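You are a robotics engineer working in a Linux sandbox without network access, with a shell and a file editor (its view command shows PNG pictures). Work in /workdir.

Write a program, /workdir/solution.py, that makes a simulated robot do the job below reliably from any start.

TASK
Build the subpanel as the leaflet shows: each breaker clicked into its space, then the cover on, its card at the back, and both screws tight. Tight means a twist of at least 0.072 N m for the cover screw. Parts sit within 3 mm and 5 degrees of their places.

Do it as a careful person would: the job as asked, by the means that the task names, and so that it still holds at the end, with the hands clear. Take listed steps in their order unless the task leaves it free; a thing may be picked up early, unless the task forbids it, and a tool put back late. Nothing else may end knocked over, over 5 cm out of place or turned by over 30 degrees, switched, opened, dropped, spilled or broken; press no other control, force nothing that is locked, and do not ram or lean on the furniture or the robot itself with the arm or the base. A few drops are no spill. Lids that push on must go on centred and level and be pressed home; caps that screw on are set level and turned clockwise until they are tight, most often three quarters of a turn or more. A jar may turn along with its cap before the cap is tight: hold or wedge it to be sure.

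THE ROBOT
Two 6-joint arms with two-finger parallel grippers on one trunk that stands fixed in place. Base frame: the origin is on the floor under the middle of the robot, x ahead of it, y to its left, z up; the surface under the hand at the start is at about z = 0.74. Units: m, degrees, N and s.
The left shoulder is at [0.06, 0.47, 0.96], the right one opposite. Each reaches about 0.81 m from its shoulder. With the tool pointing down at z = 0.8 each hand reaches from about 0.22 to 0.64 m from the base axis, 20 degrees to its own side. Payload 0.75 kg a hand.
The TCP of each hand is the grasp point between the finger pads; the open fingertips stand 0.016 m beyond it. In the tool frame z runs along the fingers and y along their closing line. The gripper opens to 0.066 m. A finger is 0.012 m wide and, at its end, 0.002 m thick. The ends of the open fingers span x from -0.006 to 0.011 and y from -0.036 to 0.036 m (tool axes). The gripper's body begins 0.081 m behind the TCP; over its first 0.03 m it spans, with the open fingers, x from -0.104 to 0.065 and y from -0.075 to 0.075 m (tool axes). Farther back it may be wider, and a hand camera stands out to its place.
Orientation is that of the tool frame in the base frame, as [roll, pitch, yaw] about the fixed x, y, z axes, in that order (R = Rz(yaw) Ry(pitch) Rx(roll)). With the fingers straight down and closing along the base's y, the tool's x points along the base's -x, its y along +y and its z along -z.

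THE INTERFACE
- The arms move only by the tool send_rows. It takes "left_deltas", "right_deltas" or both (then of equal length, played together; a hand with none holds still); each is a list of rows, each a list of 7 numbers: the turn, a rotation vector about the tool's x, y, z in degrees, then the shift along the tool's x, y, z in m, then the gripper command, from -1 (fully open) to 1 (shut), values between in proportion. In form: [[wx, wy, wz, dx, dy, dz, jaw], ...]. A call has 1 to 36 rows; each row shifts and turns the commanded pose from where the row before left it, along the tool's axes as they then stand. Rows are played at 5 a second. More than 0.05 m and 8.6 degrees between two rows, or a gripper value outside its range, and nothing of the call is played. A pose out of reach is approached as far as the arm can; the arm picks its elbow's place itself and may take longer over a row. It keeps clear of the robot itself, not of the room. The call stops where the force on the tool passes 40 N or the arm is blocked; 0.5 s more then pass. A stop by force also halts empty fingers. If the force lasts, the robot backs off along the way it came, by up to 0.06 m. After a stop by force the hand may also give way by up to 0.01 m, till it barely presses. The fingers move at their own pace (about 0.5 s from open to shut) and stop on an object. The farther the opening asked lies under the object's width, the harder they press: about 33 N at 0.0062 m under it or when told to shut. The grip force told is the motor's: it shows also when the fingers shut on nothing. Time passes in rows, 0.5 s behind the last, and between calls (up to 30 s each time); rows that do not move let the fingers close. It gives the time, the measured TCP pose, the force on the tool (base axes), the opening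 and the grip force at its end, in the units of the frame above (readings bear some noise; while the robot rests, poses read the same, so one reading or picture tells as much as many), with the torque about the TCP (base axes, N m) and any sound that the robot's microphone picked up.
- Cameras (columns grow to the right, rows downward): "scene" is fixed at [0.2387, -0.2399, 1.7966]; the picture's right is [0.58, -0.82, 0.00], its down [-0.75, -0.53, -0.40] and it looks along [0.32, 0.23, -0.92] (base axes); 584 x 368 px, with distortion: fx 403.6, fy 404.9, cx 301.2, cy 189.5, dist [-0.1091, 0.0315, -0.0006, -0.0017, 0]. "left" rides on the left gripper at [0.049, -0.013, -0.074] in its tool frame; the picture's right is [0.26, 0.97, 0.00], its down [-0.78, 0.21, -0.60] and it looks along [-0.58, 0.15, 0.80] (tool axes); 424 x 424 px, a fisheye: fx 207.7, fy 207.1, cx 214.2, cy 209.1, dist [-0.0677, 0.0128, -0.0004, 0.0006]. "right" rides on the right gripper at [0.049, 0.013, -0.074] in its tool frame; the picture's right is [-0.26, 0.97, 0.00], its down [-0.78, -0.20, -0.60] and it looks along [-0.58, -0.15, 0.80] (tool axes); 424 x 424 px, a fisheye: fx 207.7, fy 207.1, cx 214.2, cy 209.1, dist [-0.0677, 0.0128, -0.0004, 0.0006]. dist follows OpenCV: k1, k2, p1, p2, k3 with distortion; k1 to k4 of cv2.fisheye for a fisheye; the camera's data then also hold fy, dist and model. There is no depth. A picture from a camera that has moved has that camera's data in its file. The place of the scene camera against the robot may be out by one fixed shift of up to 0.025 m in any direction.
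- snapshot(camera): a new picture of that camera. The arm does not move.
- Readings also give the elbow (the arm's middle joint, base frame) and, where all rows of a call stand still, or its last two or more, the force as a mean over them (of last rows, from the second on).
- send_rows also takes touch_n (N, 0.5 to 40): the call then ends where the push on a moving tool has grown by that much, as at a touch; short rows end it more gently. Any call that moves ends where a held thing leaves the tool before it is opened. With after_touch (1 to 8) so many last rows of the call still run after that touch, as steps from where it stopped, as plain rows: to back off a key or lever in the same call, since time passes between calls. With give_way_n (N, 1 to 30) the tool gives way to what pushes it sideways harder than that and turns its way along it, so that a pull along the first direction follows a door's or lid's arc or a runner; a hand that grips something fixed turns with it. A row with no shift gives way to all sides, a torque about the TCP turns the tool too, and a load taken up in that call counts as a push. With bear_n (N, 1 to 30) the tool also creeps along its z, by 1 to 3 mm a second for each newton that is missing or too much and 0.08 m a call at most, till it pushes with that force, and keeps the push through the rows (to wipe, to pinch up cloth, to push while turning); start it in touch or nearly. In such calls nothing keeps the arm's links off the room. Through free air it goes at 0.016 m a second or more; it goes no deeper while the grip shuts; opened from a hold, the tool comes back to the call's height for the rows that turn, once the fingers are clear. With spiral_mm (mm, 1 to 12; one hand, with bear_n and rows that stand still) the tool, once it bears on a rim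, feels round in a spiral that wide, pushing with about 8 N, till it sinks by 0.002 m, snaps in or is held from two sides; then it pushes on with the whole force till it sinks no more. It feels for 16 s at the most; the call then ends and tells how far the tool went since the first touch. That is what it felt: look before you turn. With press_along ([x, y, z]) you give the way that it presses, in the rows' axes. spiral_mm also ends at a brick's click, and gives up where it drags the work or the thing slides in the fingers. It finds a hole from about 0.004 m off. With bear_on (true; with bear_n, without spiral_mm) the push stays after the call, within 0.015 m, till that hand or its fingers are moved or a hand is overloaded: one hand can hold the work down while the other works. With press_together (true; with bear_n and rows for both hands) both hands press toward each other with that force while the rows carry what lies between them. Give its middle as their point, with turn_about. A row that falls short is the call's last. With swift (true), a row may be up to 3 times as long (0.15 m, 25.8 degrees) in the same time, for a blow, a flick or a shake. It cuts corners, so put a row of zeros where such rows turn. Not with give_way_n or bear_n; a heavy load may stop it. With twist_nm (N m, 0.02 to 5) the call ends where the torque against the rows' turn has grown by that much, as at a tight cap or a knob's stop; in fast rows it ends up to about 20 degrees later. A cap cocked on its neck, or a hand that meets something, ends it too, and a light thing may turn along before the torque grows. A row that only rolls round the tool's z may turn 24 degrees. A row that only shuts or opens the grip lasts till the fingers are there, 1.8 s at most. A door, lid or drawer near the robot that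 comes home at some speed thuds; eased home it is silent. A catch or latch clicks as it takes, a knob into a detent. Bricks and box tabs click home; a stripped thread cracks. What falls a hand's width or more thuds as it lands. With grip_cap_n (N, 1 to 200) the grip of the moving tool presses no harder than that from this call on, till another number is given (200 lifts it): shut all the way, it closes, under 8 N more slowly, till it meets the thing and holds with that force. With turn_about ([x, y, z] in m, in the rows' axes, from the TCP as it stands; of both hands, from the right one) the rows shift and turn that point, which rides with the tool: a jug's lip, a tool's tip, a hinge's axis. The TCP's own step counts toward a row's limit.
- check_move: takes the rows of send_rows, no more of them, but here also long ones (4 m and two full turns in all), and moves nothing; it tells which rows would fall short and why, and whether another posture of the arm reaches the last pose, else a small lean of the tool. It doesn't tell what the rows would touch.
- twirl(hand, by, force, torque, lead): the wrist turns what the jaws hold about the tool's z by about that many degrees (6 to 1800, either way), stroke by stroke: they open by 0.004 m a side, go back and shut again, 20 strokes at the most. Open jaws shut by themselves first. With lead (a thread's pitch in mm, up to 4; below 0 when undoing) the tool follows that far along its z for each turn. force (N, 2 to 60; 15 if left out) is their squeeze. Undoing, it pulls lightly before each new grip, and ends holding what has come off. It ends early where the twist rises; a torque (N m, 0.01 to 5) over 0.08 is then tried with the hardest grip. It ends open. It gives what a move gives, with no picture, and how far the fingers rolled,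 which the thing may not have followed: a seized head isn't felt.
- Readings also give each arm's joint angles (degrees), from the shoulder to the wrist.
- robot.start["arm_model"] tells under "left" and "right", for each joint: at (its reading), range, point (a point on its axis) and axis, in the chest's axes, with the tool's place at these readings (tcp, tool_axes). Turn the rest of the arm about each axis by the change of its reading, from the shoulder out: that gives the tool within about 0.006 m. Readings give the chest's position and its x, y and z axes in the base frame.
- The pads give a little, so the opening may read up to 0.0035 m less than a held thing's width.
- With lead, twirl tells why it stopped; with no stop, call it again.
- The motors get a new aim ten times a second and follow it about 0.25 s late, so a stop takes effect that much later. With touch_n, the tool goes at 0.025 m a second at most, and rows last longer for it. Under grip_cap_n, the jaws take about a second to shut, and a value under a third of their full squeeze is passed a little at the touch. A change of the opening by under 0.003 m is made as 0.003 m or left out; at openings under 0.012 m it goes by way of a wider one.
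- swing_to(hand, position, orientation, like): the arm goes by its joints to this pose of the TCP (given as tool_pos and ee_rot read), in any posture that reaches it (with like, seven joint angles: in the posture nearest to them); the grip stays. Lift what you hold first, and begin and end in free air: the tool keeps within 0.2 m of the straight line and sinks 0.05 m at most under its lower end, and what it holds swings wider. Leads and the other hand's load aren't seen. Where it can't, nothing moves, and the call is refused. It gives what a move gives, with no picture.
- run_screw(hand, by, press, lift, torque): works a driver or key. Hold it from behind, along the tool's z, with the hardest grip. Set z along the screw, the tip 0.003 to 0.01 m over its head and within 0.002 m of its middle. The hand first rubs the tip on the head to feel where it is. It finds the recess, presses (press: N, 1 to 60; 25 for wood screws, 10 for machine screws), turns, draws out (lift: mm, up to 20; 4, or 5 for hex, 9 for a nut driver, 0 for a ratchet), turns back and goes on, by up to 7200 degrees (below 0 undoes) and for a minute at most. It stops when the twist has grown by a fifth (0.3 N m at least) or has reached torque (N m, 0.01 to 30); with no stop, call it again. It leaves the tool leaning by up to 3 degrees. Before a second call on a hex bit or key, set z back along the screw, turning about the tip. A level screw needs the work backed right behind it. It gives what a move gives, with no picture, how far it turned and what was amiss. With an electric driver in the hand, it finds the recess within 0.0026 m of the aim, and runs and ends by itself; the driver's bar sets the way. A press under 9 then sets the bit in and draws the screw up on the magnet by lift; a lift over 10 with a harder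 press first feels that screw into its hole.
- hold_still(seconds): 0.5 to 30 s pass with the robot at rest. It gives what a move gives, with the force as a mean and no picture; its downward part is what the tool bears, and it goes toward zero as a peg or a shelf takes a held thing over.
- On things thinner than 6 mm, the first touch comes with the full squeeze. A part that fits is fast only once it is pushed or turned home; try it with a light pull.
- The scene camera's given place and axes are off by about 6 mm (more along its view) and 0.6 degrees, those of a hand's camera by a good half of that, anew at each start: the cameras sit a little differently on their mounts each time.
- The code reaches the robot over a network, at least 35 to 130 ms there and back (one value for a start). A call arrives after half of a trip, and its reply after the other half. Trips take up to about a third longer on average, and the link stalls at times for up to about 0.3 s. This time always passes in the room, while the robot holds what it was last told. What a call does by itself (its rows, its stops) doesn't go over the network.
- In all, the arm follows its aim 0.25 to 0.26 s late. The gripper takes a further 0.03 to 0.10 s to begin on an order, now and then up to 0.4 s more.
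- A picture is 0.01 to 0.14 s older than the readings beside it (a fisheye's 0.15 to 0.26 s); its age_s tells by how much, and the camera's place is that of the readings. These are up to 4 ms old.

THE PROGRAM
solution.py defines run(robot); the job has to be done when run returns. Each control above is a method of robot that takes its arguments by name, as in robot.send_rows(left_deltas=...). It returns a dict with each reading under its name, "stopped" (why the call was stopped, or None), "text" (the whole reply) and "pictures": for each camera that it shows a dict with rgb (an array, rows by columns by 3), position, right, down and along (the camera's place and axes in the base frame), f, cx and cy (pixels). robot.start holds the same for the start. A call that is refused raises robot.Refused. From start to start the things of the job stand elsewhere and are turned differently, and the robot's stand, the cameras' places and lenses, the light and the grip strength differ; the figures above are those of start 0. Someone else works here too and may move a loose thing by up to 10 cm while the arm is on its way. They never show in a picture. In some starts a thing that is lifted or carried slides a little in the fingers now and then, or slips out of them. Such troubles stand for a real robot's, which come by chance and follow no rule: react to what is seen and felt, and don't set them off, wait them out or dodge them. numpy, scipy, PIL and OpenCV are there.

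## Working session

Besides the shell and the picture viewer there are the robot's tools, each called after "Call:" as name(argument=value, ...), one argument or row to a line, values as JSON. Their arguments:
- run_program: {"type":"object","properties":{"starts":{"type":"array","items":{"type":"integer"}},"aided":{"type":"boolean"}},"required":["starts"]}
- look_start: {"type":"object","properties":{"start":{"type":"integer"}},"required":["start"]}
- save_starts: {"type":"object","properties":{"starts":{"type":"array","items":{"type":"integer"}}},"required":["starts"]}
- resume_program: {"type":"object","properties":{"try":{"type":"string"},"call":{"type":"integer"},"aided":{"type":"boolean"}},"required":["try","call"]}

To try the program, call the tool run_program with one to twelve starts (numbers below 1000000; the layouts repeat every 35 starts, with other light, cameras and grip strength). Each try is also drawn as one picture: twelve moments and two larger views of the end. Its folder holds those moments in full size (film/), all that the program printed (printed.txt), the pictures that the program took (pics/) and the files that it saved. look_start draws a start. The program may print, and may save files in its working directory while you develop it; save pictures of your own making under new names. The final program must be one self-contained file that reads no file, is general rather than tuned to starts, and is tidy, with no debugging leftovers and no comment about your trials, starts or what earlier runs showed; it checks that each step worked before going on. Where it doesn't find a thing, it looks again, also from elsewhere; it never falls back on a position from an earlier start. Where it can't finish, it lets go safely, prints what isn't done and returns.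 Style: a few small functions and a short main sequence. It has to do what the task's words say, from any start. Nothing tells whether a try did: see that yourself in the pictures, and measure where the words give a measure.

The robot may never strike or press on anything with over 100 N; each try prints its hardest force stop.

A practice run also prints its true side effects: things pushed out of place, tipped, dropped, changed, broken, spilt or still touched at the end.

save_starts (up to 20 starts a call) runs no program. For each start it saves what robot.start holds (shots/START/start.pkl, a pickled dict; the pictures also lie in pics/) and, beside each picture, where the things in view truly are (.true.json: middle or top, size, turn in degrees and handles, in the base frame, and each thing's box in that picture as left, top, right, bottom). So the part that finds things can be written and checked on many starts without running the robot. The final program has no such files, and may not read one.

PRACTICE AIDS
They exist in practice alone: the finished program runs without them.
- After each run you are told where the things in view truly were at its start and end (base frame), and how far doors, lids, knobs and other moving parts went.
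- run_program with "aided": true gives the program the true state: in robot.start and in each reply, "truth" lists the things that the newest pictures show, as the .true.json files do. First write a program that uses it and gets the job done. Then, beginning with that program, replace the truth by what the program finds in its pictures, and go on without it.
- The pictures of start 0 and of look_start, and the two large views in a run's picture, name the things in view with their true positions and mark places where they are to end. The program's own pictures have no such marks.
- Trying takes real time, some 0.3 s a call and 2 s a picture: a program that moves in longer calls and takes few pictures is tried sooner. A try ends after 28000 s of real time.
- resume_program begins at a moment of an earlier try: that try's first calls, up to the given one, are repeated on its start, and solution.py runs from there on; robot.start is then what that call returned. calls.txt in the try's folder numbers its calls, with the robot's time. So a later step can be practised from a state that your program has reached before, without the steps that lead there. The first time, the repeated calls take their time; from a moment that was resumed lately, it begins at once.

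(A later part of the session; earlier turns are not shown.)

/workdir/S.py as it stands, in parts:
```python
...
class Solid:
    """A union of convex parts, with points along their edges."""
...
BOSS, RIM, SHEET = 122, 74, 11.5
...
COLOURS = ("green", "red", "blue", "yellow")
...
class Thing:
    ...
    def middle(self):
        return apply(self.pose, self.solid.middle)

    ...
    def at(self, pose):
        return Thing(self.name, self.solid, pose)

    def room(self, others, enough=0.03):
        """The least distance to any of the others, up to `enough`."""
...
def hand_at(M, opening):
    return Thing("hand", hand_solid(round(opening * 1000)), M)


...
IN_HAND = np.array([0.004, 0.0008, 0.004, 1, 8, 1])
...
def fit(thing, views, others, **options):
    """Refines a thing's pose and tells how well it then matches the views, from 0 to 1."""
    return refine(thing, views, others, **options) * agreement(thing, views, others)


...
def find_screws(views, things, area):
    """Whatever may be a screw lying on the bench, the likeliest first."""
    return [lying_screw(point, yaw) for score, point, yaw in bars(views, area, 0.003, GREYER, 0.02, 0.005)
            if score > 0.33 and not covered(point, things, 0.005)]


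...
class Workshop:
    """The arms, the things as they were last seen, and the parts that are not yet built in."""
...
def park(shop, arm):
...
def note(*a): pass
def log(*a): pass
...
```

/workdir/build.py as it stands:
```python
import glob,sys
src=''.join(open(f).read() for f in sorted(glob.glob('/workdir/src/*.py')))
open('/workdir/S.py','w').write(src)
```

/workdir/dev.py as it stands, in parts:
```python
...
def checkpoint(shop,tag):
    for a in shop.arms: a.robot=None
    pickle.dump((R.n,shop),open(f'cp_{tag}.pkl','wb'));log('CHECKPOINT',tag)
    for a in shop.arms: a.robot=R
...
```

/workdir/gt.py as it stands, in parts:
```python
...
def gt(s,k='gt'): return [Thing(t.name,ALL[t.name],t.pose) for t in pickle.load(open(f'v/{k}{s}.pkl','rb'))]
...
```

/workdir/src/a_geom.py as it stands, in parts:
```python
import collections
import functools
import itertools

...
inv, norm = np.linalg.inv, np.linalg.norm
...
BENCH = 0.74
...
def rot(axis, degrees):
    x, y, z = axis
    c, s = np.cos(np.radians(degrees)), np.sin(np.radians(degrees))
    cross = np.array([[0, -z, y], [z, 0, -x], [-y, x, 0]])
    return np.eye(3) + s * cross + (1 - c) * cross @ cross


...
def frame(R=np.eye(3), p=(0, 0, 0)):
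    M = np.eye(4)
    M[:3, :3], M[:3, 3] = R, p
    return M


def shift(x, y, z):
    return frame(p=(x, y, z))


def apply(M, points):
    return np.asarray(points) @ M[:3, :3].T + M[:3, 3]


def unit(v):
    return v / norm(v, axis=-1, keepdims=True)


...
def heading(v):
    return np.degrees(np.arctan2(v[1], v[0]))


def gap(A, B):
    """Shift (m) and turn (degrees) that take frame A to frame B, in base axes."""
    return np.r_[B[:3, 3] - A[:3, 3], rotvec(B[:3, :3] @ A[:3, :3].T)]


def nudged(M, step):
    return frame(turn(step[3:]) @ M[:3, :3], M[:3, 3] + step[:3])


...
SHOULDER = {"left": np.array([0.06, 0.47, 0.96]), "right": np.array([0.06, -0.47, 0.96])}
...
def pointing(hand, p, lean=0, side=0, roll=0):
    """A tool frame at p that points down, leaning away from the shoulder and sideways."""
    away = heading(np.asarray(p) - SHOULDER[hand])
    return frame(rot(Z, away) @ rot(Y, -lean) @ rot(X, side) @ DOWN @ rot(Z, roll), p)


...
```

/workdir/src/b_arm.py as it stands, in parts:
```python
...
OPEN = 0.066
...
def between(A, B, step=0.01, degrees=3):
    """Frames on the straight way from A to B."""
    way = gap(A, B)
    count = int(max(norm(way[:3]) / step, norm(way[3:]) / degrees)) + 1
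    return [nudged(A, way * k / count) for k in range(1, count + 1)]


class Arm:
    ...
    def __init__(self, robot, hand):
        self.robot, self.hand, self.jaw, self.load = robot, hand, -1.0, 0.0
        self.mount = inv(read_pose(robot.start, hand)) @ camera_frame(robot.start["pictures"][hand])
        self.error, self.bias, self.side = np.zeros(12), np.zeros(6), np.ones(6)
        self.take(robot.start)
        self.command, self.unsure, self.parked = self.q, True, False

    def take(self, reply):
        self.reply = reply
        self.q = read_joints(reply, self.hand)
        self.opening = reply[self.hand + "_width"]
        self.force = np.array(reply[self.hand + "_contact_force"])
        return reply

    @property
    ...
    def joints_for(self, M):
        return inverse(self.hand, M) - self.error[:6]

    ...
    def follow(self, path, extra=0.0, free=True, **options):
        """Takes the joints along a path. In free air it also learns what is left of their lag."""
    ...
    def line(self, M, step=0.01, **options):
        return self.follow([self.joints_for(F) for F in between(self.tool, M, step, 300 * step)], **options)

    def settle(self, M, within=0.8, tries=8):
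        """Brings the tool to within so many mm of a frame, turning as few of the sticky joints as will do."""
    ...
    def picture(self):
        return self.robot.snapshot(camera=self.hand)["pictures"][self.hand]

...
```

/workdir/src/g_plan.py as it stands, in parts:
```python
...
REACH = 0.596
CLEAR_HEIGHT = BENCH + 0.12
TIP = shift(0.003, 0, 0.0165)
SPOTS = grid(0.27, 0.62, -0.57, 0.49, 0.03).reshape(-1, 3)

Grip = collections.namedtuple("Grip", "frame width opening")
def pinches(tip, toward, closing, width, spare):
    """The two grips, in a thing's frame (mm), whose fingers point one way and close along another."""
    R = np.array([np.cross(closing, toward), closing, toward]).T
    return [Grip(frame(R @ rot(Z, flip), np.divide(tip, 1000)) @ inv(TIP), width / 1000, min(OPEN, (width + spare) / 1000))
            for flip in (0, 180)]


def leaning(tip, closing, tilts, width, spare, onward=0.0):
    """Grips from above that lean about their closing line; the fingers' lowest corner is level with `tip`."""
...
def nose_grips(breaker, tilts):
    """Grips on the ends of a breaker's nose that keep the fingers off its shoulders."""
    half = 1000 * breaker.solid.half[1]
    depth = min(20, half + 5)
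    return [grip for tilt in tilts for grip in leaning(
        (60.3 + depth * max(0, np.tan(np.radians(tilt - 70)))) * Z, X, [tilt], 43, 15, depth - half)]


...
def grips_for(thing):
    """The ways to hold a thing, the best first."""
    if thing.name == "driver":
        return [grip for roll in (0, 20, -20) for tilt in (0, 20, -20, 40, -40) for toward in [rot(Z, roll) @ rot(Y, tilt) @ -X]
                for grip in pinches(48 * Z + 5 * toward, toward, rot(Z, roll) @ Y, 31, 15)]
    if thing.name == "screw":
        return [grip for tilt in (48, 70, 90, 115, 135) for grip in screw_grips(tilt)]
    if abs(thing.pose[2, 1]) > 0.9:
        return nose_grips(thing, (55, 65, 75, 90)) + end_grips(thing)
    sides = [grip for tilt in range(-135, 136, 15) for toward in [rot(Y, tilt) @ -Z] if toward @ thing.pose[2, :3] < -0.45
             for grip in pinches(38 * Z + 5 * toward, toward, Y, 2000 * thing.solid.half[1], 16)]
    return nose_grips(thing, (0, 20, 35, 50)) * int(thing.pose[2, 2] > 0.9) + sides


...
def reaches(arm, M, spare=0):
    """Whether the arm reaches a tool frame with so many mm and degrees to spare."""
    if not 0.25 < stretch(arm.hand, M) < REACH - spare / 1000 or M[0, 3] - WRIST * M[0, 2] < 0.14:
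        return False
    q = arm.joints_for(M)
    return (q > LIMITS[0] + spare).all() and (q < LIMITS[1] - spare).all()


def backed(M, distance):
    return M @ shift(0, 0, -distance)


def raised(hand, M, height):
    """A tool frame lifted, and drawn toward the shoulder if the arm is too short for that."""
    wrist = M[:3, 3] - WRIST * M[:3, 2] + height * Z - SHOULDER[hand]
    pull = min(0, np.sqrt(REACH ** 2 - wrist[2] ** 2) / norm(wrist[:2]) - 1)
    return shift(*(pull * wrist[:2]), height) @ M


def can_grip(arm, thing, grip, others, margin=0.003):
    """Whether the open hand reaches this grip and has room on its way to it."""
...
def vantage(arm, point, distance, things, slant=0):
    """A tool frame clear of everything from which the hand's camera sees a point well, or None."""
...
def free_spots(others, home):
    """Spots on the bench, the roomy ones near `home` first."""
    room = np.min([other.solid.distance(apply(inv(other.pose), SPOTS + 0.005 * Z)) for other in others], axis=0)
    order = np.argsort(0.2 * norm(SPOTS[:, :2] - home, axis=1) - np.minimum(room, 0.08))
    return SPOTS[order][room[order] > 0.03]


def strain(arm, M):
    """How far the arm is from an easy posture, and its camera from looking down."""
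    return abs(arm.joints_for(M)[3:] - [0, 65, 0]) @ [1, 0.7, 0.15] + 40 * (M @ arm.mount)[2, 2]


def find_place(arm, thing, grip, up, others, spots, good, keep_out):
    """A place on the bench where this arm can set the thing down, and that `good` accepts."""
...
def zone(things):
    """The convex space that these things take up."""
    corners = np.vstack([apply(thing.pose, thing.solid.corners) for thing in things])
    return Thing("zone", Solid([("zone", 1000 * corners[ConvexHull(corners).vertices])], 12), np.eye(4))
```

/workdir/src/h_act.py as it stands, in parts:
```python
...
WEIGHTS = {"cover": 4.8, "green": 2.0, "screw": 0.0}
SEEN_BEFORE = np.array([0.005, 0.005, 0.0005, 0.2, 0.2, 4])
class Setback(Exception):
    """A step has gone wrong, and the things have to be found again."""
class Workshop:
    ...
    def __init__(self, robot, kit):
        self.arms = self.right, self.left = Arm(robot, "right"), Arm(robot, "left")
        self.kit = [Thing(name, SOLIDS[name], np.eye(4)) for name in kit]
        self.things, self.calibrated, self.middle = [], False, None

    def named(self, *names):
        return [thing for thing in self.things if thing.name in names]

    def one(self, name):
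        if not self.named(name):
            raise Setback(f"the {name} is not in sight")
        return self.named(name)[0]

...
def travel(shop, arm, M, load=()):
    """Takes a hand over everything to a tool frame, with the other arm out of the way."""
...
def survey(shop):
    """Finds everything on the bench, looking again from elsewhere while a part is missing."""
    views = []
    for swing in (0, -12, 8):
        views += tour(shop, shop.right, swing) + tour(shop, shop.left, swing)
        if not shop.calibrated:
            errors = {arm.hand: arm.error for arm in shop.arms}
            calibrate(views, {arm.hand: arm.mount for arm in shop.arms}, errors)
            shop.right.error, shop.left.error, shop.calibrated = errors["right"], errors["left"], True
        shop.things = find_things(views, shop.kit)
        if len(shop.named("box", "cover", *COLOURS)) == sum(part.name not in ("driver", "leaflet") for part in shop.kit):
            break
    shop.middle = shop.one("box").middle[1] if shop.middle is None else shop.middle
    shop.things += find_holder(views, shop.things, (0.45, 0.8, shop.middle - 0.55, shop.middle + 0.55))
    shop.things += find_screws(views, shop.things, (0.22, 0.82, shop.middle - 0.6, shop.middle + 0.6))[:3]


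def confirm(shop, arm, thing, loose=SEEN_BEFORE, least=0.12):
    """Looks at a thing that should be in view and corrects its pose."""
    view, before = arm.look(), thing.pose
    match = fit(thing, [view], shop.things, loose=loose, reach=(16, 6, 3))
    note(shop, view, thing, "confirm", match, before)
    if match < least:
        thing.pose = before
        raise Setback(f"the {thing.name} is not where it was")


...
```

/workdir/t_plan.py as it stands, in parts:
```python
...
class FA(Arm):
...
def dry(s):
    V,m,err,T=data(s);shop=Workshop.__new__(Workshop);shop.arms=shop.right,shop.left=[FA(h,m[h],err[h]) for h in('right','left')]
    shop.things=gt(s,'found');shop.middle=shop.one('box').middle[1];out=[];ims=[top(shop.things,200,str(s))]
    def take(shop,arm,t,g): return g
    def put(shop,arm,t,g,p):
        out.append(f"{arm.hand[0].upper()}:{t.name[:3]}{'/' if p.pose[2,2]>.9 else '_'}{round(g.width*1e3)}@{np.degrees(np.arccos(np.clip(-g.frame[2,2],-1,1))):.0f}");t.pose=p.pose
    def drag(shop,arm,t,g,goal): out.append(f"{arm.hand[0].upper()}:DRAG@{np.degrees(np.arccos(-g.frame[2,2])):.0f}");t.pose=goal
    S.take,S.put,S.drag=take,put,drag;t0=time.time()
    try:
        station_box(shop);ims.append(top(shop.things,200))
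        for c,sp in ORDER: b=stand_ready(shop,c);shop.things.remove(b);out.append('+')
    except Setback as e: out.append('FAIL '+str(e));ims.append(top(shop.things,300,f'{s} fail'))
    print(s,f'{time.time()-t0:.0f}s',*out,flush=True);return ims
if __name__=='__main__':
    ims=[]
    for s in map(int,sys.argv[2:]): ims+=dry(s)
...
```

```bash
cd /workdir && export OMP_NUM_THREADS=1 && python3 - <<'EOF'
p='src/b_arm.py';s=open(p).read()
s=s.replace("self.take(","self.read(").replace("def take(self, reply):\n        self.reply = reply\n","def read(self, reply):\n        self.reply = reply\n        self.snaps += \"snap\" in reply[\"text\"]\n")
s=s.replace("""        self.robot, self.hand, self.jaw, self.load = robot, hand, -1.0, 0.0
""","""        self.robot, self.hand, self.jaw, self.load, self.snaps, self.holding = robot, hand, -1.0, 0.0, 0, None
""")
s=s.replace("""        self.force = np.array(reply[self.hand + "_contact_force"])
        return reply
""","""        self.force = np.array(reply[self.hand + "_contact_force"])
""")
open(p,'w').write(s)

p='src/g_plan.py';s=open(p).read()
s=s.replace("pinches(48 * Z + 5 * toward, toward, rot(Z, roll) @ Y, 31, 15)","pinches(48 * Z + (6 - abs(roll) / 10) * toward, toward, rot(Z, roll) @ Y, 31, 13)")
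s=s.replace('''    if thing.name == "screw":
        return [grip for tilt in (48''','''    if thing.name == "cover":
        return (leaning(TAB, X, (25, 10, 40, 55), 10.6, 20) + leaning(TAB, Y, (25, 10, 40, 55), 42, 18))
    if thing.name == "screw":
        return [grip for tilt in (48''')
s=s.replace('''TIP = shift(0.003, 0, 0.0165)
''','''TIP = shift(0.003, 0, 0.0165)
TAB = np.array([-49.6, 0, 14.5])
''')
open(p,'w').write(s)

p='src/h_act.py';s=open(p).read()
a=s.index("def confirm(");s=s[:a]+'''def confirm(shop, view, thing, loose=SEEN_BEFORE):
    """Corrects the pose of a thing that should be in this view."""
    before = thing.pose
    match = fit(thing, [view], shop.things, loose=loose, reach=(16, 6, 3))
    note(shop, view, thing, "confirm", match, before)
    if match < 0.12:
        thing.pose = before
        raise Setback(f"the {thing.name} is not where it was")


def held_as(shop, view, thing, grip):
    """The grip as the hand's camera shows it."""
    if abs(view.opening - grip.width) > 0.005:
        raise Setback(f"the {thing.name} has slipped out")
    thing.pose = before = view.tool @ inv(grip.frame)
    match = fit(thing, [view], shop.things, loose=IN_HAND, about=view.tool @ TIP, reach=(20, 8, 3))
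    note(shop, view, thing, "held", match, before)
    thing.pose = thing.pose if match > 0.12 else before
    return grip._replace(frame=inv(thing.pose) @ view.tool)


def approach(shop, arm, thing, grip):
    """Brings the open fingers round a thing."""
    arm.grip(grip.opening)
    travel(shop, arm, backed(thing.pose @ grip.frame, 0.035))
    confirm(shop, arm.look(), thing)
    M = thing.pose @ grip.frame
    if not (arm.line(backed(M, 0.025)) and arm.line(M, 0.006)):
        raise Setback(f"the hand was stopped at the {thing.name}")
    arm.settle(M, 1.2, 3)


def take(shop, arm, thing, grip):
    approach(shop, arm, thing, grip)
    if abs(arm.grip(0) - grip.width) > 0.005:
        let_go(arm, grip)
        raise Setback(f"the grip on the {thing.name} failed")
    arm.load, arm.holding = WEIGHTS.get(thing.name, 1.0), (thing, grip, thing.at(thing.pose))
    note(shop, None, thing, "taken", arm.opening, arm.tool @ inv(grip.frame))


def let_go(arm, grip):
    arm.load, arm.holding = 0.0, None
    arm.grip(grip.opening)
    arm.line(backed(arm.tool, 0.035), 0.006, free=False)


def lifted(M, height):
    return shift(0, 0, height) @ M


def put(shop, arm, thing, grip, place):
    travel(shop, arm, lifted(place.pose @ grip.frame, 0.02), [(thing, grip)])
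    grip = held_as(shop, arm.look(), thing, grip)
    M = place.pose @ grip.frame
    arm.line(lifted(M, 0.005), 0.005)
    arm.settle(lifted(M, 0.005), 1.5, 2)
    arm.line(lifted(M, -0.0015), 0.002, free=False)
    let_go(arm, grip)
    thing.pose = place.pose
    confirm(shop, arm.look(), thing)


def set_down(shop):
    """Empties both hands: what is still held goes back to where it was taken."""
    for arm in shop.arms:
        if arm.holding and abs(arm.opening - arm.holding[1].width) < 0.005:
            with contextlib.suppress(Setback):
                put(shop, arm, *arm.holding)
        if arm.holding:
            let_go(arm, arm.holding[1])


def persist(shop, step, *arguments):
    """Does a step; after a setback it empties the hands, looks round and tries again."""
    for tries_left in range(7, -1, -1):
        try:
            if shop.stale:
                survey(shop)
            return step(shop, *arguments)
        except Setback as setback:
            print(f"setback: {setback}")
            log("SETBACK", setback)
            set_down(shop)
            shop.stale = True
            if not tries_left:
                raise
'''
s=s.replace("self.things, self.calibrated, self.middle = [], False, None","self.things, self.stale, self.calibrated, self.middle = [], True, False, None")
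s=s.replace('''    shop.things += find_screws(views, shop.things, (0.22, 0.82, shop.middle - 0.6, shop.middle + 0.6))[:3]
''','''    shop.things += find_screws(views, shop.things, (0.22, 0.82, shop.middle - 0.6, shop.middle + 0.6))[:3]
    shop.stale = False
    log("surveyed", *[(t.name, t.middle.round(3)) for t in shop.things])
''')
open(p,'w').write(s)
p='src/a_geom.py';s=open(p).read()
s=s.replace("import collections\n","import collections\nimport contextlib\n")
open(p,'w').write(s)
EOF
cat > src/i_arrange.py <<'EOF'


# ---------------------------------------------------------------- arranging the bench

STATION = shift(0.30, -0.08, BENCH)
LOOSE = COLOURS + ("driver", "screw")
TOP_GRIP = leaning(60.3 * Z, X, [0], 43, 15)[1]


def nearest_first(shop, thing):
    return sorted(shop.arms, key=lambda arm: norm(thing.middle - SHOULDER[arm.hand]))


def move(shop, thing, ups, good, keep_out=(), home=None):
    """Sets a thing down at a place that `good` accepts, if a hand can; tells whether it did."""
    others, grips = shop.others(thing), grips_for(thing)
    for arm in nearest_first(shop, thing):
        spots = free_spots(others + list(keep_out), thing.middle[:2] if home is None else home[arm.hand])
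        spots = spots[abs(spots[:, 1] - shop.middle) < 0.56]
        if good is ready:
            spots = spots[norm((spots - SHOULDER["right"])[:, :2], axis=1) < REACH - 0.015]
        for pair in zip(grips[::2], grips[1::2]):
            for grip in sorted(pair, key=lambda grip: strain(arm, thing.pose @ grip.frame)):
                for up in ups if can_grip(arm, thing, grip, others) else ():
                    place = find_place(arm, thing, grip, up, others, spots,
                                       lambda place: good(shop, place, others, 0.01), list(keep_out))
                    if place:
                        take(shop, arm, thing, grip)
                        put(shop, arm, thing, grip, place)
                        return True
    return False


def drag(shop, arm, thing, grip, goal):
    """Slides a thing over the bench by a grip."""
    approach(shop, arm, thing, grip)
    held = arm.grip(0) > 0.0008 and abs(arm.opening - grip.width) < 0.005
    M = goal @ grip.frame
    note(shop, None, thing, "dragging", arm.opening, arm.tool @ inv(grip.frame))
    if held and arm.line(M, 0.012, free=False):
        arm.follow([arm.joints_for(nudged(M, gap(arm.tool, M) * [0.8, 0.8, 0, 0, 0, 0.8]))], free=False)
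    pose = arm.tool @ inv(grip.frame)
    thing.pose = frame(rot(Z, heading(pose[:3, 0])), [*pose[:2, 3], BENCH])
    arm.line(arm.tool, free=False)
    let_go(arm, grip)
    look_at(shop, arm, thing)


def look_at(shop, arm, thing):
    arm.grip(OPEN)
    travel(shop, arm, vantage(arm, thing.middle, 0.2, shop.things))
    confirm(shop, arm.look(), thing)


def draw_near(shop, thing):
    """Presses the shut fingertips on a flat thing and draws it toward a shoulder; tells whether there was a way."""
    arm, others = nearest_first(shop, thing)[0], shop.others(thing)
    if thing.name == "cover":
        tip = min(apply(thing.pose, np.array([(x, y, SHEET) for x in (-50, 50) for y in (-75, 75)]) / 1000),
                  key=lambda point: norm(point - SHOULDER[arm.hand]))
    else:
        tip = apply(thing.pose, 0.036 * Z) + thing.solid.half[1] * Z
    for length, veer, lean in itertools.product((0.09, 0.05), (0, 25, -25, 50, -50, 70, -70), (20, 35, 50)):
        way = shift(*rot(Z, veer) @ unit((SHOULDER[arm.hand] - tip) * [1, 1, 0]) * length)
        M = pointing(arm.hand, tip, lean) @ inv(TIP)
        M = lifted(M, tip[2] - hand_at(M, 0).lowest)
        if (all(reaches(arm, F, 10) and hand_at(F, 0).room(others) > 0.005 for F in (M, way @ M))
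                and not in_the_way(others, thing, way @ thing.pose, 0.005)):
            arm.grip(0)
            travel(shop, arm, lifted(M, 0.02))
            pressed = lifted(M, -0.006 - 0.005 * WEIGHTS.get(thing.name, 1.0))
            if arm.line(pressed, 0.004, free=False):
                arm.follow([arm.joints_for(F) for F in between(pressed, way @ pressed, 0.006)], free=False)
            arm.line(raised(arm.hand, arm.tool, 0.03), free=False)
            survey(shop)
            return True
    return False


def in_the_way(things, thing, goal, margin):
    """Those things that the thing would come too close to as it slides to a goal."""
    steps = [thing.at(pose) for pose in between(thing.pose, goal, 0.02, 5)]
    return [other for other in things if other.room(steps) < min(margin, other.room([thing]) - 0.002)]


def ready(shop, breaker, others, margin=0.003):
    """Whether a breaker stands where the right hand can take it from above."""
    return (breaker.pose[2, 2] > 0.9 and reaches(shop.right, breaker.pose @ TOP_GRIP.frame, 1000 * margin)
            and can_grip(shop.right, breaker, TOP_GRIP, others, margin))


def handy(shop, thing, others, margin=0.003):
    """Whether a thing lies so that it is easily taken again."""
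    arm = nearest_first(shop, thing)[0]
    grips = nose_grips(thing, [35 if thing.pose[2, 2] > 0.9 else 55]) if thing.name in COLOURS else grips_for(thing)[:2]
    return any(reaches(arm, thing.pose @ grip.frame, 20) and can_grip(arm, thing, grip, others, margin) for grip in grips)


def put_aside(shop, thing, keep_out):
    if thing.name == "driver":
        return move(shop, thing, [None], lambda *_: True, keep_out, {"left": (0.1, 0.6), "right": (0.1, -0.7)})
    if thing.name == "screw":
        return move(shop, thing, [None], handy, keep_out, {"left": (0.45, 0), "right": (0.42, -0.5)})
    return move(shop, thing, [Z], ready, keep_out) or move(shop, thing, [Z, None, -Y, Y], handy, keep_out)


def make_room(shop, thing, keep_out=()):
    """Takes the nearest neighbour that can be moved away from a thing."""
    around = zone([thing.at(shift(x, y, 0) @ thing.pose) for x, y in itertools.product((-0.08, 0.08), repeat=2)])
    near = [other for other in shop.named(*LOOSE) if other is not thing and other.room([around]) < 0.01]
    return any(put_aside(shop, other, [around, *keep_out]) for other in sorted(near, key=lambda other: other.room([thing], 0.2)))


def clear_away(shop, keep_out):
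    """Moves as many loose things as it can out of some spaces."""
    for _ in range(12):
        blocking = [thing for thing in shop.named(*LOOSE) if thing.room(keep_out) < 0.012]
        if not (any(put_aside(shop, thing, keep_out) for thing in blocking)
                or any(make_room(shop, thing, keep_out) for thing in blocking)):
            return


def stand_ready(shop, colour):
    """A breaker of this colour that stands ready for the right hand."""
    for _ in range(8):
        breakers = sorted(shop.named(colour), key=lambda thing: norm(thing.middle - SHOULDER["right"]))
        lying = [breaker for breaker in breakers if breaker.pose[2, 2] < 0.9]
        for breaker in breakers:
            if ready(shop, breaker, shop.others(breaker)):
                return breaker
        if not (any(move(shop, breaker, [Z], ready) for breaker in breakers)
                or any(move(shop, breaker, [Z], handy) for breaker in lying)
                or any(move(shop, breaker, [None, Z, -Y, Y], handy) for breaker in breakers
                       if not handy(shop, breaker, shop.others(breaker)))
                or any(make_room(shop, breaker) for breaker in breakers)
                or any(draw_near(shop, breaker) for breaker in lying)):
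            break
    raise Setback(f"no {colour} breaker can be taken")


def station_box(shop):
    """Draws the box by its front wall to where both arms can work on it."""
    for _ in range(3):
        box = shop.one("box")
        away = gap(box.pose, STATION)
        if norm(away[:2]) < 0.018 and abs(away[5]) < 6:
            return
        way = between(box.pose, STATION, 0.012, 1)
        options = [(arm, grip) for grip in leaning((-78.5, 0, 52), X, (25, 35, 45), 2.5, 26) for arm in shop.arms
                   if all(reaches(arm, F @ grip.frame, 4) for F in [box.pose] + way)
                   and reaches(arm, backed(box.pose @ grip.frame, 0.035))]
        if not options:
            break
        arm, grip = min(options, key=lambda option: sum(strain(option[0], F @ option[1].frame) for F in (box.pose, STATION)))
        hands = [hand_at(backed(F @ grip.frame, back), grip.opening) for F in (box.pose, STATION) for back in (0, 0.035)]
        clear_away(shop, [zone([box] + [box.at(shift(0, y, 0) @ STATION) for y in (-0.03, 0.04)]), zone(hands)])
        if in_the_way(shop.named(*LOOSE), box, STATION, 0):
            break
        drag(shop, arm, box, grip, STATION)
    raise Setback("the box cannot be drawn near")
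EOF
cat > src/j_breakers.py <<'EOF'


# ---------------------------------------------------------------- the breakers

ORDER = (("green", 1.5), ("red", 3), ("blue", 4), ("yellow", 5), ("red", 6), ("blue", 7), ("red", 8))
SEATED = np.array([0.002, 0.002, 0.002, 2, 2, 2])


def build_in(shop, part, place):
    """Makes a part a piece of the box."""
    box = shop.one("box")
    pieces = [(paint, apply(place, np.divide(corners, 1000)) * 1000) for paint, corners in part.solid.parts]
    box.solid = Solid(box.solid.parts + pieces, 4)
    shop.things.remove(part)
    shop.kit.remove(next(other for other in shop.kit if other.name == part.name))
    next(other for other in shop.kit if other.name == "box").solid = box.solid


def sight_in(shop, arm, part, grip):
    """Corrects the box's pose and the grip on a part from one picture."""
    view = arm.look()
    grip = held_as(shop, view, part, grip)
    confirm(shop, view, shop.one("box"))
    return grip


def click_in(shop, breaker, grip, seat):
    """Lowers the held breaker beside its neighbour and presses it home; tells whether it clicked."""
    arm, box = shop.right, shop.one("box")
    for height, aside, look in ((0.085, 0.003, True), (0.075, 0.002, False), (0.024, 0.001, True), (0.016, 0.0003, False)):
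        M = box.pose @ shift(0, -aside, height) @ seat @ grip.frame
        if not arm.line(M, 0.006):
            return False
        arm.settle(M, 0.6, 4)
        note(shop, None, breaker, f"down {height}", arm.force, M @ inv(grip.frame), arm.tool @ inv(grip.frame))
        grip = sight_in(shop, arm, breaker, grip) if look else grip
    snaps = arm.snaps
    for depth in np.arange(0.006, -0.03, -0.003):
        clicked = arm.snaps > snaps
        pushed = arm.line(box.pose @ lifted(seat, depth) @ grip.frame, 0.002, free=False)
        note(shop, None, breaker, f"push {depth:.3f}", arm.force, box.pose @ seat, arm.tool @ inv(grip.frame))
        if clicked or not pushed:
            break
    arm.line(arm.tool, free=False)
    return arm.snaps > snaps


def insert_breaker(shop, colour, space):
    station_box(shop)
    arm, breaker, box = shop.right, stand_ready(shop, colour), shop.one("box")
    seat = shift(0, 0.0254 * (4.5 - space), 0.012)
    take(shop, arm, breaker, TOP_GRIP)
    for _ in range(3):
        travel(shop, arm, box.pose @ lifted(seat, 0.095) @ TOP_GRIP.frame, [(breaker, TOP_GRIP)])
        if click_in(shop, breaker, TOP_GRIP, seat):
            let_go(arm, TOP_GRIP)
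            breaker.pose = box.pose @ seat
            confirm(shop, arm.look(), breaker, SEATED)
            return build_in(shop, breaker, seat)
    raise Setback(f"the {colour} breaker does not click in")
EOF
python3 build.py; python3 - <<'EOF'
p='t_plan.py';s=open(p).read()
s=s.replace("    S.take,S.put,S.drag=take,put,drag;","""    def survey(shop): out.append('PRESS')
    def between_(A,B,*k):
        if k==(.006,): g=S._t;g.pose=B@inv(A)@g.pose
        return between(A,B,*k)
    def dn(shop,t): S._t=t;return draw_near(shop,t)
    FA.grip=FA.line=FA.follow=lambda *a,**k:True;FA.tool=np.eye(4)+np.eye(4,k=3)*.5
    S.survey,S.between,S.draw_near,S.travel=survey,between_,dn,lambda*a:0
    S.take,S.put,S.drag=take,put,drag;""")
s=s.replace("if __name__=='__main__':","if __name__=='__main__':\n    np.seterr(all='ignore')")
s=s.replace("shop.things=gt(s,'found');","shop.things=gt(s,'found');d=shop.one('driver');d.pose=shift(0,0,BENCH-d.lowest-.001)@d.pose@shift(0,0,.003);")
open(p,'w').write(s)
EOF
(python3 t_plan.py v/a.png $(seq 0 11) > v/p1.txt & python3 t_plan.py v/b.png $(seq 12 23) > v/p2.txt; wait); cat v/p1.txt v/p2.txt | cut -c1-250
```

```text
0 0s R:dri_31@90 R:DRAG@25 R:gre_58@90 R:gre/43@55 + + R:blu/43@55 + L:yel/43@55 + R:red/43@75 + L:blu/43@55 + L:red/43@55 +
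1 1s R:blu/43@65 L:dri_31@90 L:DRAG@25 R:gre_58@90 R:gre/43@55 + + + L:yel/43@55 + R:red/43@55 + L:blu_43@90 L:blu/43@55 + L:red/43@35 +
2 0s L:red/43@90 R:red/43@0 R:dri_31@90 R:DRAG@25 R:gre/43@55 + + + L:yel/43@65 L:yel/43@35 + R:red/43@55 + L:blu/43@55 + L:red/43@35 +
3 1s L:red/43@65 R:blu/43@55 R:dri_31@90 R:scr_9@70 R:red/43@55 R:DRAG@25 R:gre_58@90 R:gre/43@55 + + + L:yel_58@90 L:yel/43@55 L:yel/43@35 + R:red/43@55 + L:blu/43@90 L:blu/43@35 + L:red/43@35 +
4 0s R:blu/43@55 R:red/43@55 R:dri_31@90 R:DRAG@25 R:gre/43@55 + + + L:yel/43@55 + R:red/43@55 + L:blu/43@55 + R:red/43@65 +
5 0s R:blu_58@90 L:red/43@55 R:red/43@55 R:dri_31@90 R:DRAG@25 R:gre/43@55 + + R:blu/43@55 + L:yel/43@55 + R:red/43@65 + L:blu/43@55 + L:red/43@35 +
6 0s R:blu/43@55 L:red/43@65 R:red/43@55 R:dri_31@90 R:DRAG@25 R:gre/43@55 + + + L:yel/43@55 + R:red/43@55 + L:blu_43@90 L:blu/43@55 + L:red/43@35 +
7 1s R:blu/43@65 R:red/43@55 R:yel/43@55 R:dri_31@110 R:DRAG@25 R:gre_58@90 R:gre/43@55 + + + + R:red/43@55 + L:blu/43@65 L:blu/43@35 + L:red/43@90 L:red/43@35 +
8 0s R:red_43@75 R:blu/43@55 R:dri_31@90 R:DRAG@25 R:gre/43@55 + + + L:yel/43@35 + R:red/43@55 + L:blu/43@65 L:blu/43@35 + R:red/43@65 +
9 1s R:blu/43@55 L:red/43@90 R:dri_31@90 R:DRAG@25 R:gre_58@90 R:gre/43@55 + R:red/43@90 + + L:yel/43@35 + L:red/43@35 + L:blu/43@55 + R:red_43@90 R:red/43@55 +
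10 1s R:dri_31@90 L:yel/43@55 L:red_58@90 R:DRAG@25 R:gre_58@90 R:gre/43@55 + R:red/43@55 + R:blu/43@55 + L:yel/43@35 + L:red/43@55 L:red/43@35 + L:blu/43@55 + R:red_43@90 R:red/43@55 +
11 1s R:blu/43@90 L:red/43@55 R:dri_31@90 R:DRAG@25 R:gre_43@90 R:gre/43@55 + + + L:yel/43@35 + R:red/43@65 + L:blu/43@55 + L:red/43@35 +
12 0s R:blu/43@55 R:yel/43@90 R:dri_31@90 R:DRAG@25 R:gre_58@90 R:gre/43@55 + R:red/43@65 + + + R:red/43@55 + L:blu/43@35 + L:red/43@35 +
13 0s R:gre_58@90 R:blu/43@55 R:red/43@35 R:dri_31@90 R:DRAG@25 R:gre/43@55 + + + L:yel/43@55 + R:red/43@75 + L:blu/43@55 L:blu/43@35 + R:red/43@55 +
14 0s R:blu/43@55 R:yel/43@35 R:dri_31@90 R:DRAG@25 R:gre/43@55 + R:red/43@55 + + + R:red/43@55 + L:blu/43@55 + L:red_58@90 L:red/43@55 +
15 0s R:red/43@90 R:blu/43@0 R:dri_31@90 R:DRAG@25 R:gre_58@90 R:gre/43@55 + + + L:yel/43@65 L:yel/43@35 + + L:blu/43@75 L:blu/43@35 + R:red/43@55 +
16 1s R:red_43@90 R:blu/43@0 L:dri_31@90 L:DRAG@25 R:gre/43@55 + R:red/43@55 + + L:yel_43@90 L:yel/43@55 + R:red/43@75 + L:blu/43@55 + L:red/43@35 +
17 1s L:red/43@55 R:blu/43@55 R:dri_31@90 R:DRAG@25 R:gre_58@90 R:gre/43@55 + R:red/43@55 + + L:yel_43@90 L:yel/43@55 + R:red/43@55 + L:blu/43@55 + L:red/43@35 +
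18 1s R:red/43@55 L:red/43@55 R:blu_58@90 R:dri_31@90 R:DRAG@25 R:gre/43@55 + + R:blu/43@55 + L:yel/43@35 + R:red/43@55 + L:blu_43@90 L:blu/43@55 + L:red/43@35 +
19 1s R:yel/43@65 R:red_43@90 R:dri_31@90 R:DRAG@25 R:gre_58@90 R:gre/43@55 + + R:blu/43@55 + + R:red/43@55 + L:blu/43@55 L:blu/43@35 + R:red/43@55 +
20 1s R:blu/43@55 R:dri_31@110 L:DRAG@25 R:red/43@90 PRESS R:gre_43@90 R:gre/43@55 + + + L:yel/43@65 L:yel/43@35 + + L:blu/43@55 + L:red/43@55 +
21 1s R:blu_58@90 L:yel/43@55 R:dri_31@90 L:DRAG@35 R:gre/43@55 + R:red/43@55 + R:blu/43@55 + L:yel/43@35 + R:red/43@55 + L:blu/43@90 L:blu/43@35 + L:red/43@90 L:red/43@35 +
22 1s R:red/43@55 R:red/43@55 R:blu/43@55 R:dri_31@90 R:DRAG@25 R:gre_58@90 R:gre/43@55 + + + L:yel/43@55 + + L:blu/43@55 + R:red/43@55 +
23 1s R:gre/43@90 L:red_43@75 R:blu/43@55 R:dri_31@110 R:DRAG@25 + + + L:yel/43@35 + R:red/43@55 + L:blu/43@75 L:blu/43@35 + L:red/43@65 L:red/43@35 +
```

```bash
cd /workdir && cat > solution.py <<'EOF'
import sys; sys.path.insert(0,'/workdir')
from dev import *
KIT=("box","cover","leaflet","driver")+tuple(c for c,_ in ORDER)
@guarded
def run(robot):
    shop=Workshop(robot,KIT)
    persist(shop,station_box);checkpoint(shop,'station')
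    for c,s in ORDER: persist(shop,insert_breaker,c,s);checkpoint(shop,f'b{s}')
    park(shop,shop.right)
EOF
```

```text
(no output)
```

Call:
run_program(
  starts=[0,1,2,3],
  aided=true,
)

```text
start 0: the program ran to its end; ended at 2020 s after 1029 calls; force stops 3, the hardest at 48 N; side effects: none; picture: runs/031_start0/film.png
truly, at the start (base frame, m): panel cover middle [0.714, 0.253, 0.756], turned -107.0 degrees; double breaker middle [0.686, -0.311, 0.765], turned -64.0 degrees; single breaker middle [0.526, 0.136, 0.752], turned 10.0 degrees; single breaker middle [0.524, -0.308, 0.752], turned -4.0 degrees; single breaker middle [0.415, 0.16, 0.752], turned -102.0 degrees; single breaker middle [0.529, -0.392, 0.782], turned -98.0 degrees; single breaker middle [0.532, 0.278, 0.752], turned -2.0 degrees; single breaker middle [0.549, -0.47, 0.752], turned 169.0 degrees; panel screwdriver middle [0.465, -0.1, 0.755], turned -112.0 degrees; subpanel box middle [0.62, -0.1, 0.777], turned -90.0 degrees
truly, at the end (base frame, m): panel cover middle [0.714, 0.253, 0.756], turned -107.0 degrees; double breaker middle [0.299, -0.013, 0.794], turned -93.0 degrees; single breaker middle [0.29, -0.178, 0.794], turned -94.0 degrees; single breaker middle [0.296, -0.076, 0.794], turned -93.0 degrees; single breaker middle [0.294, -0.102, 0.794], turned -93.0 degrees; single breaker middle [0.297, -0.051, 0.794], turned -93.0 degrees; single breaker middle [0.292, -0.152, 0.794], turned -94.0 degrees; single breaker middle [0.293, -0.127, 0.794], turned -94.0 degrees; cover screw middle [0.61, -0.345, 0.743], turned 0.0 degrees; panel screwdriver middle [0.271, -0.574, 0.755], turned -22.0 degrees; cover screw holder middle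 [0.65, -0.43, 0.749], turned -90.0 degrees
setback: the red is not where it was
setback: the box cannot be drawn near
setback: the right arm was stopped on its way
setback: the green breaker does not click in
setback: the yellow is not where it was
calls 1029 t 2020 cpu 120

start 1: the program ran to its end; ended at 2523 s after 1226 calls; force stops 0; side effects: none; picture: runs/031_start1/film.png
truly, at the start (base frame, m): panel cover middle [0.64, 0.417, 0.756], turned 0.0 degrees; double breaker middle [0.64, -0.21, 0.765], turned 104.0 degrees; single breaker middle [0.507, 0.195, 0.782], turned -70.0 degrees; single breaker middle [0.363, -0.173, 0.752], turned 145.0 degrees; single breaker middle [0.472, 0.241, 0.752], turned 10.0 degrees; single breaker middle [0.512, -0.278, 0.782], turned -89.0 degrees; single breaker middle [0.336, 0.227, 0.752], turned -45.0 degrees; single breaker middle [0.413, -0.386, 0.752], turned 157.0 degrees; panel screwdriver middle [0.403, 0.045, 0.755], turned -83.0 degrees; subpanel box middle [0.57, 0.0, 0.777], turned -90.0 degrees; cover screw holder middle [0.6, -0.33, 0.749], turned -90.0 degrees
truly, at the end (base frame, m): panel cover middle [0.64, 0.417, 0.756], turned 0.0 degrees; double breaker middle [0.64, -0.21, 0.765], turned 104.0 degrees; single breaker middle [0.507, 0.195, 0.782], turned -70.0 degrees; single breaker middle [0.303, -0.326, 0.782], turned 60.0 degrees; single breaker middle [0.472, 0.241, 0.752], turned 10.0 degrees; single breaker middle [0.512, -0.278, 0.782], turned -89.0 degrees; single breaker middle [0.336, 0.227, 0.752], turned -45.0 degrees; single breaker middle [0.413, -0.386, 0.752], turned 157.0 degrees; cover screw middle [0.5, -0.323, 0.743], turned -129.0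 degrees; subpanel box middle [0.293, -0.056, 0.777], turned -81.0 degrees; panel screwdriver middle [0.302, 0.485, 0.755], turned 126.0 degrees
setback: the blue is not where it was
setback: the box is not where it was
setback: the hand was stopped at the box
setback: the hand was stopped at the box
setback: the hand was stopped at the box
setback: the hand was stopped at the box
setback: the hand was stopped at the box
setback: the hand was stopped at the box
EXC Setback('the hand was stopped at the box')
calls 1226 t 2523 cpu 238

start 2: the program ran to its end; ended at 4730 s after 2400 calls; force stops 20, the hardest at 50 N; side effects: none; picture: runs/031_start2/film.png
truly, at the start (base frame, m): panel cover middle [0.721, 0.273, 0.756], turned 86.0 degrees; double breaker middle [0.625, -0.319, 0.765], turned -59.0 degrees; single breaker middle [0.419, 0.079, 0.752], turned 177.0 degrees; single breaker middle [0.505, -0.304, 0.782], turned -60.0 degrees; single breaker middle [0.449, 0.179, 0.752], turned -95.0 degrees; single breaker middle [0.404, -0.274, 0.782], turned -64.0 degrees; single breaker middle [0.403, 0.308, 0.752], turned 115.0 degrees; single breaker middle [0.515, -0.456, 0.752], turned -91.0 degrees; panel screwdriver middle [0.403, -0.123, 0.755], turned -91.0 degrees; subpanel box middle [0.57, -0.1, 0.777], turned -90.0 degrees; cover screw holder middle [0.6, -0.43, 0.749], turned -90.0 degrees; leaflet middle [0.824, -0.161, 0.873], turned -100.0 degrees
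truly, at the end (base frame, m): panel cover middle [0.721, 0.273, 0.756], turned 86.0 degrees; double breaker middle [0.305, -0.014, 0.794], turned -94.0 degrees; single breaker middle [0.452, -0.057, 0.752], turned -76.0 degrees; single breaker middle [0.505, -0.304, 0.782], turned -60.0 degrees; single breaker middle [0.449, 0.179, 0.752], turned -95.0 degrees; single breaker middle [0.303, -0.052, 0.794], turned -94.0 degrees; single breaker middle [0.403, 0.308, 0.752], turned 115.0 degrees; single breaker middle [0.484, -0.476, 0.752], turned -73.0 degrees; cover screw middle [0.716, -0.418, 0.743], turned -179.0 degrees; cover screw middle [0.648, -0.517, 0.743], turned -61.0 degrees; cover screw holder middle [0.6, -0.43, 0.749], turned -90.0 degrees; panel screwdriver middle [0.27, -0.563, 0.755], turned 158.0 degrees; subpanel box middle [0.3, -0.09, 0.777], turned -94.0 degrees; leaflet middle [0.824, -0.161, 0.873], turned -100.0 degrees; cable staple box middle [0.87, -0.62, 0.755], turned -98.0 degrees
setback: the red is not where it was
setback: the right arm was stopped on its way
setback: the red breaker does not click in
setback: the red breaker does not click in
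setback: the red breaker does not click in
setback: the right arm was stopped on its way
setback: the red breaker does not click in
setback: the red breaker does not click in
setback: the red breaker does not click in
EXC Setback('the red breaker does not click in')
calls 2400 t 4730 cpu 416

start 3: the program ran to its end; ended at 2617 s after 1288 calls; force stops 1, the hardest at 40 N; side effects: none; picture: runs/031_start3/film.png
truly, at the start (base frame, m): panel cover middle [0.741, 0.255, 0.756], turned -93.0 degrees; double breaker middle [0.613, -0.279, 0.765], turned -103.0 degrees; single breaker middle [0.351, 0.072, 0.752], turned 170.0 degrees; single breaker middle [0.318, -0.172, 0.752], turned 159.0 degrees; single breaker middle [0.577, 0.188, 0.752], turned 107.0 degrees; single breaker middle [0.449, -0.383, 0.752], turned -173.0 degrees; single breaker middle [0.4, 0.312, 0.752], turned 80.0 degrees; single breaker middle [0.437, -0.539, 0.752], turned -62.0 degrees; panel screwdriver middle [0.417, -0.093, 0.755], turned -91.0 degrees; subpanel box middle [0.57, -0.1, 0.777], turned -90.0 degrees
truly, at the end (base frame, m): panel cover middle [0.741, 0.255, 0.756], turned -93.0 degrees; double breaker middle [0.613, -0.279, 0.765], turned -103.0 degrees; single breaker middle [0.362, 0.179, 0.782], turned -120.0 degrees; single breaker middle [0.301, -0.329, 0.782], turned 60.0 degrees; single breaker middle [0.577, 0.188, 0.752], turned 107.0 degrees; single breaker middle [0.449, -0.383, 0.752], turned -173.0 degrees; single breaker middle [0.4, 0.312, 0.752], turned 80.0 degrees; single breaker middle [0.437, -0.539, 0.752], turned -62.0 degrees; cover screw middle [0.581, -0.416, 0.743], turned -21.0 degrees; cover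 screw holder middle [0.66, -0.457, 0.749], turned -102.0 degrees; subpanel box middle [0.57, -0.1, 0.777], turned -90.0 degrees; leaflet middle [0.805, -0.138, 0.873], turned -84.0 degrees; cable staple box middle [0.87, -0.62, 0.755], turned -98.0 degrees; panel screwdriver middle [0.267, -0.559, 0.755], turned 150.0 degrees
setback: the grip on the screw failed
setback: the grip on the screw failed
setback: the grip on the screw failed
setback: the grip on the screw failed
setback: the grip on the screw failed
setback: the grip on the screw failed
setback: the grip on the screw failed
setback: the grip on the screw failed
EXC Setback('the grip on the screw failed')
calls 1288 t 2617 cpu 252
```

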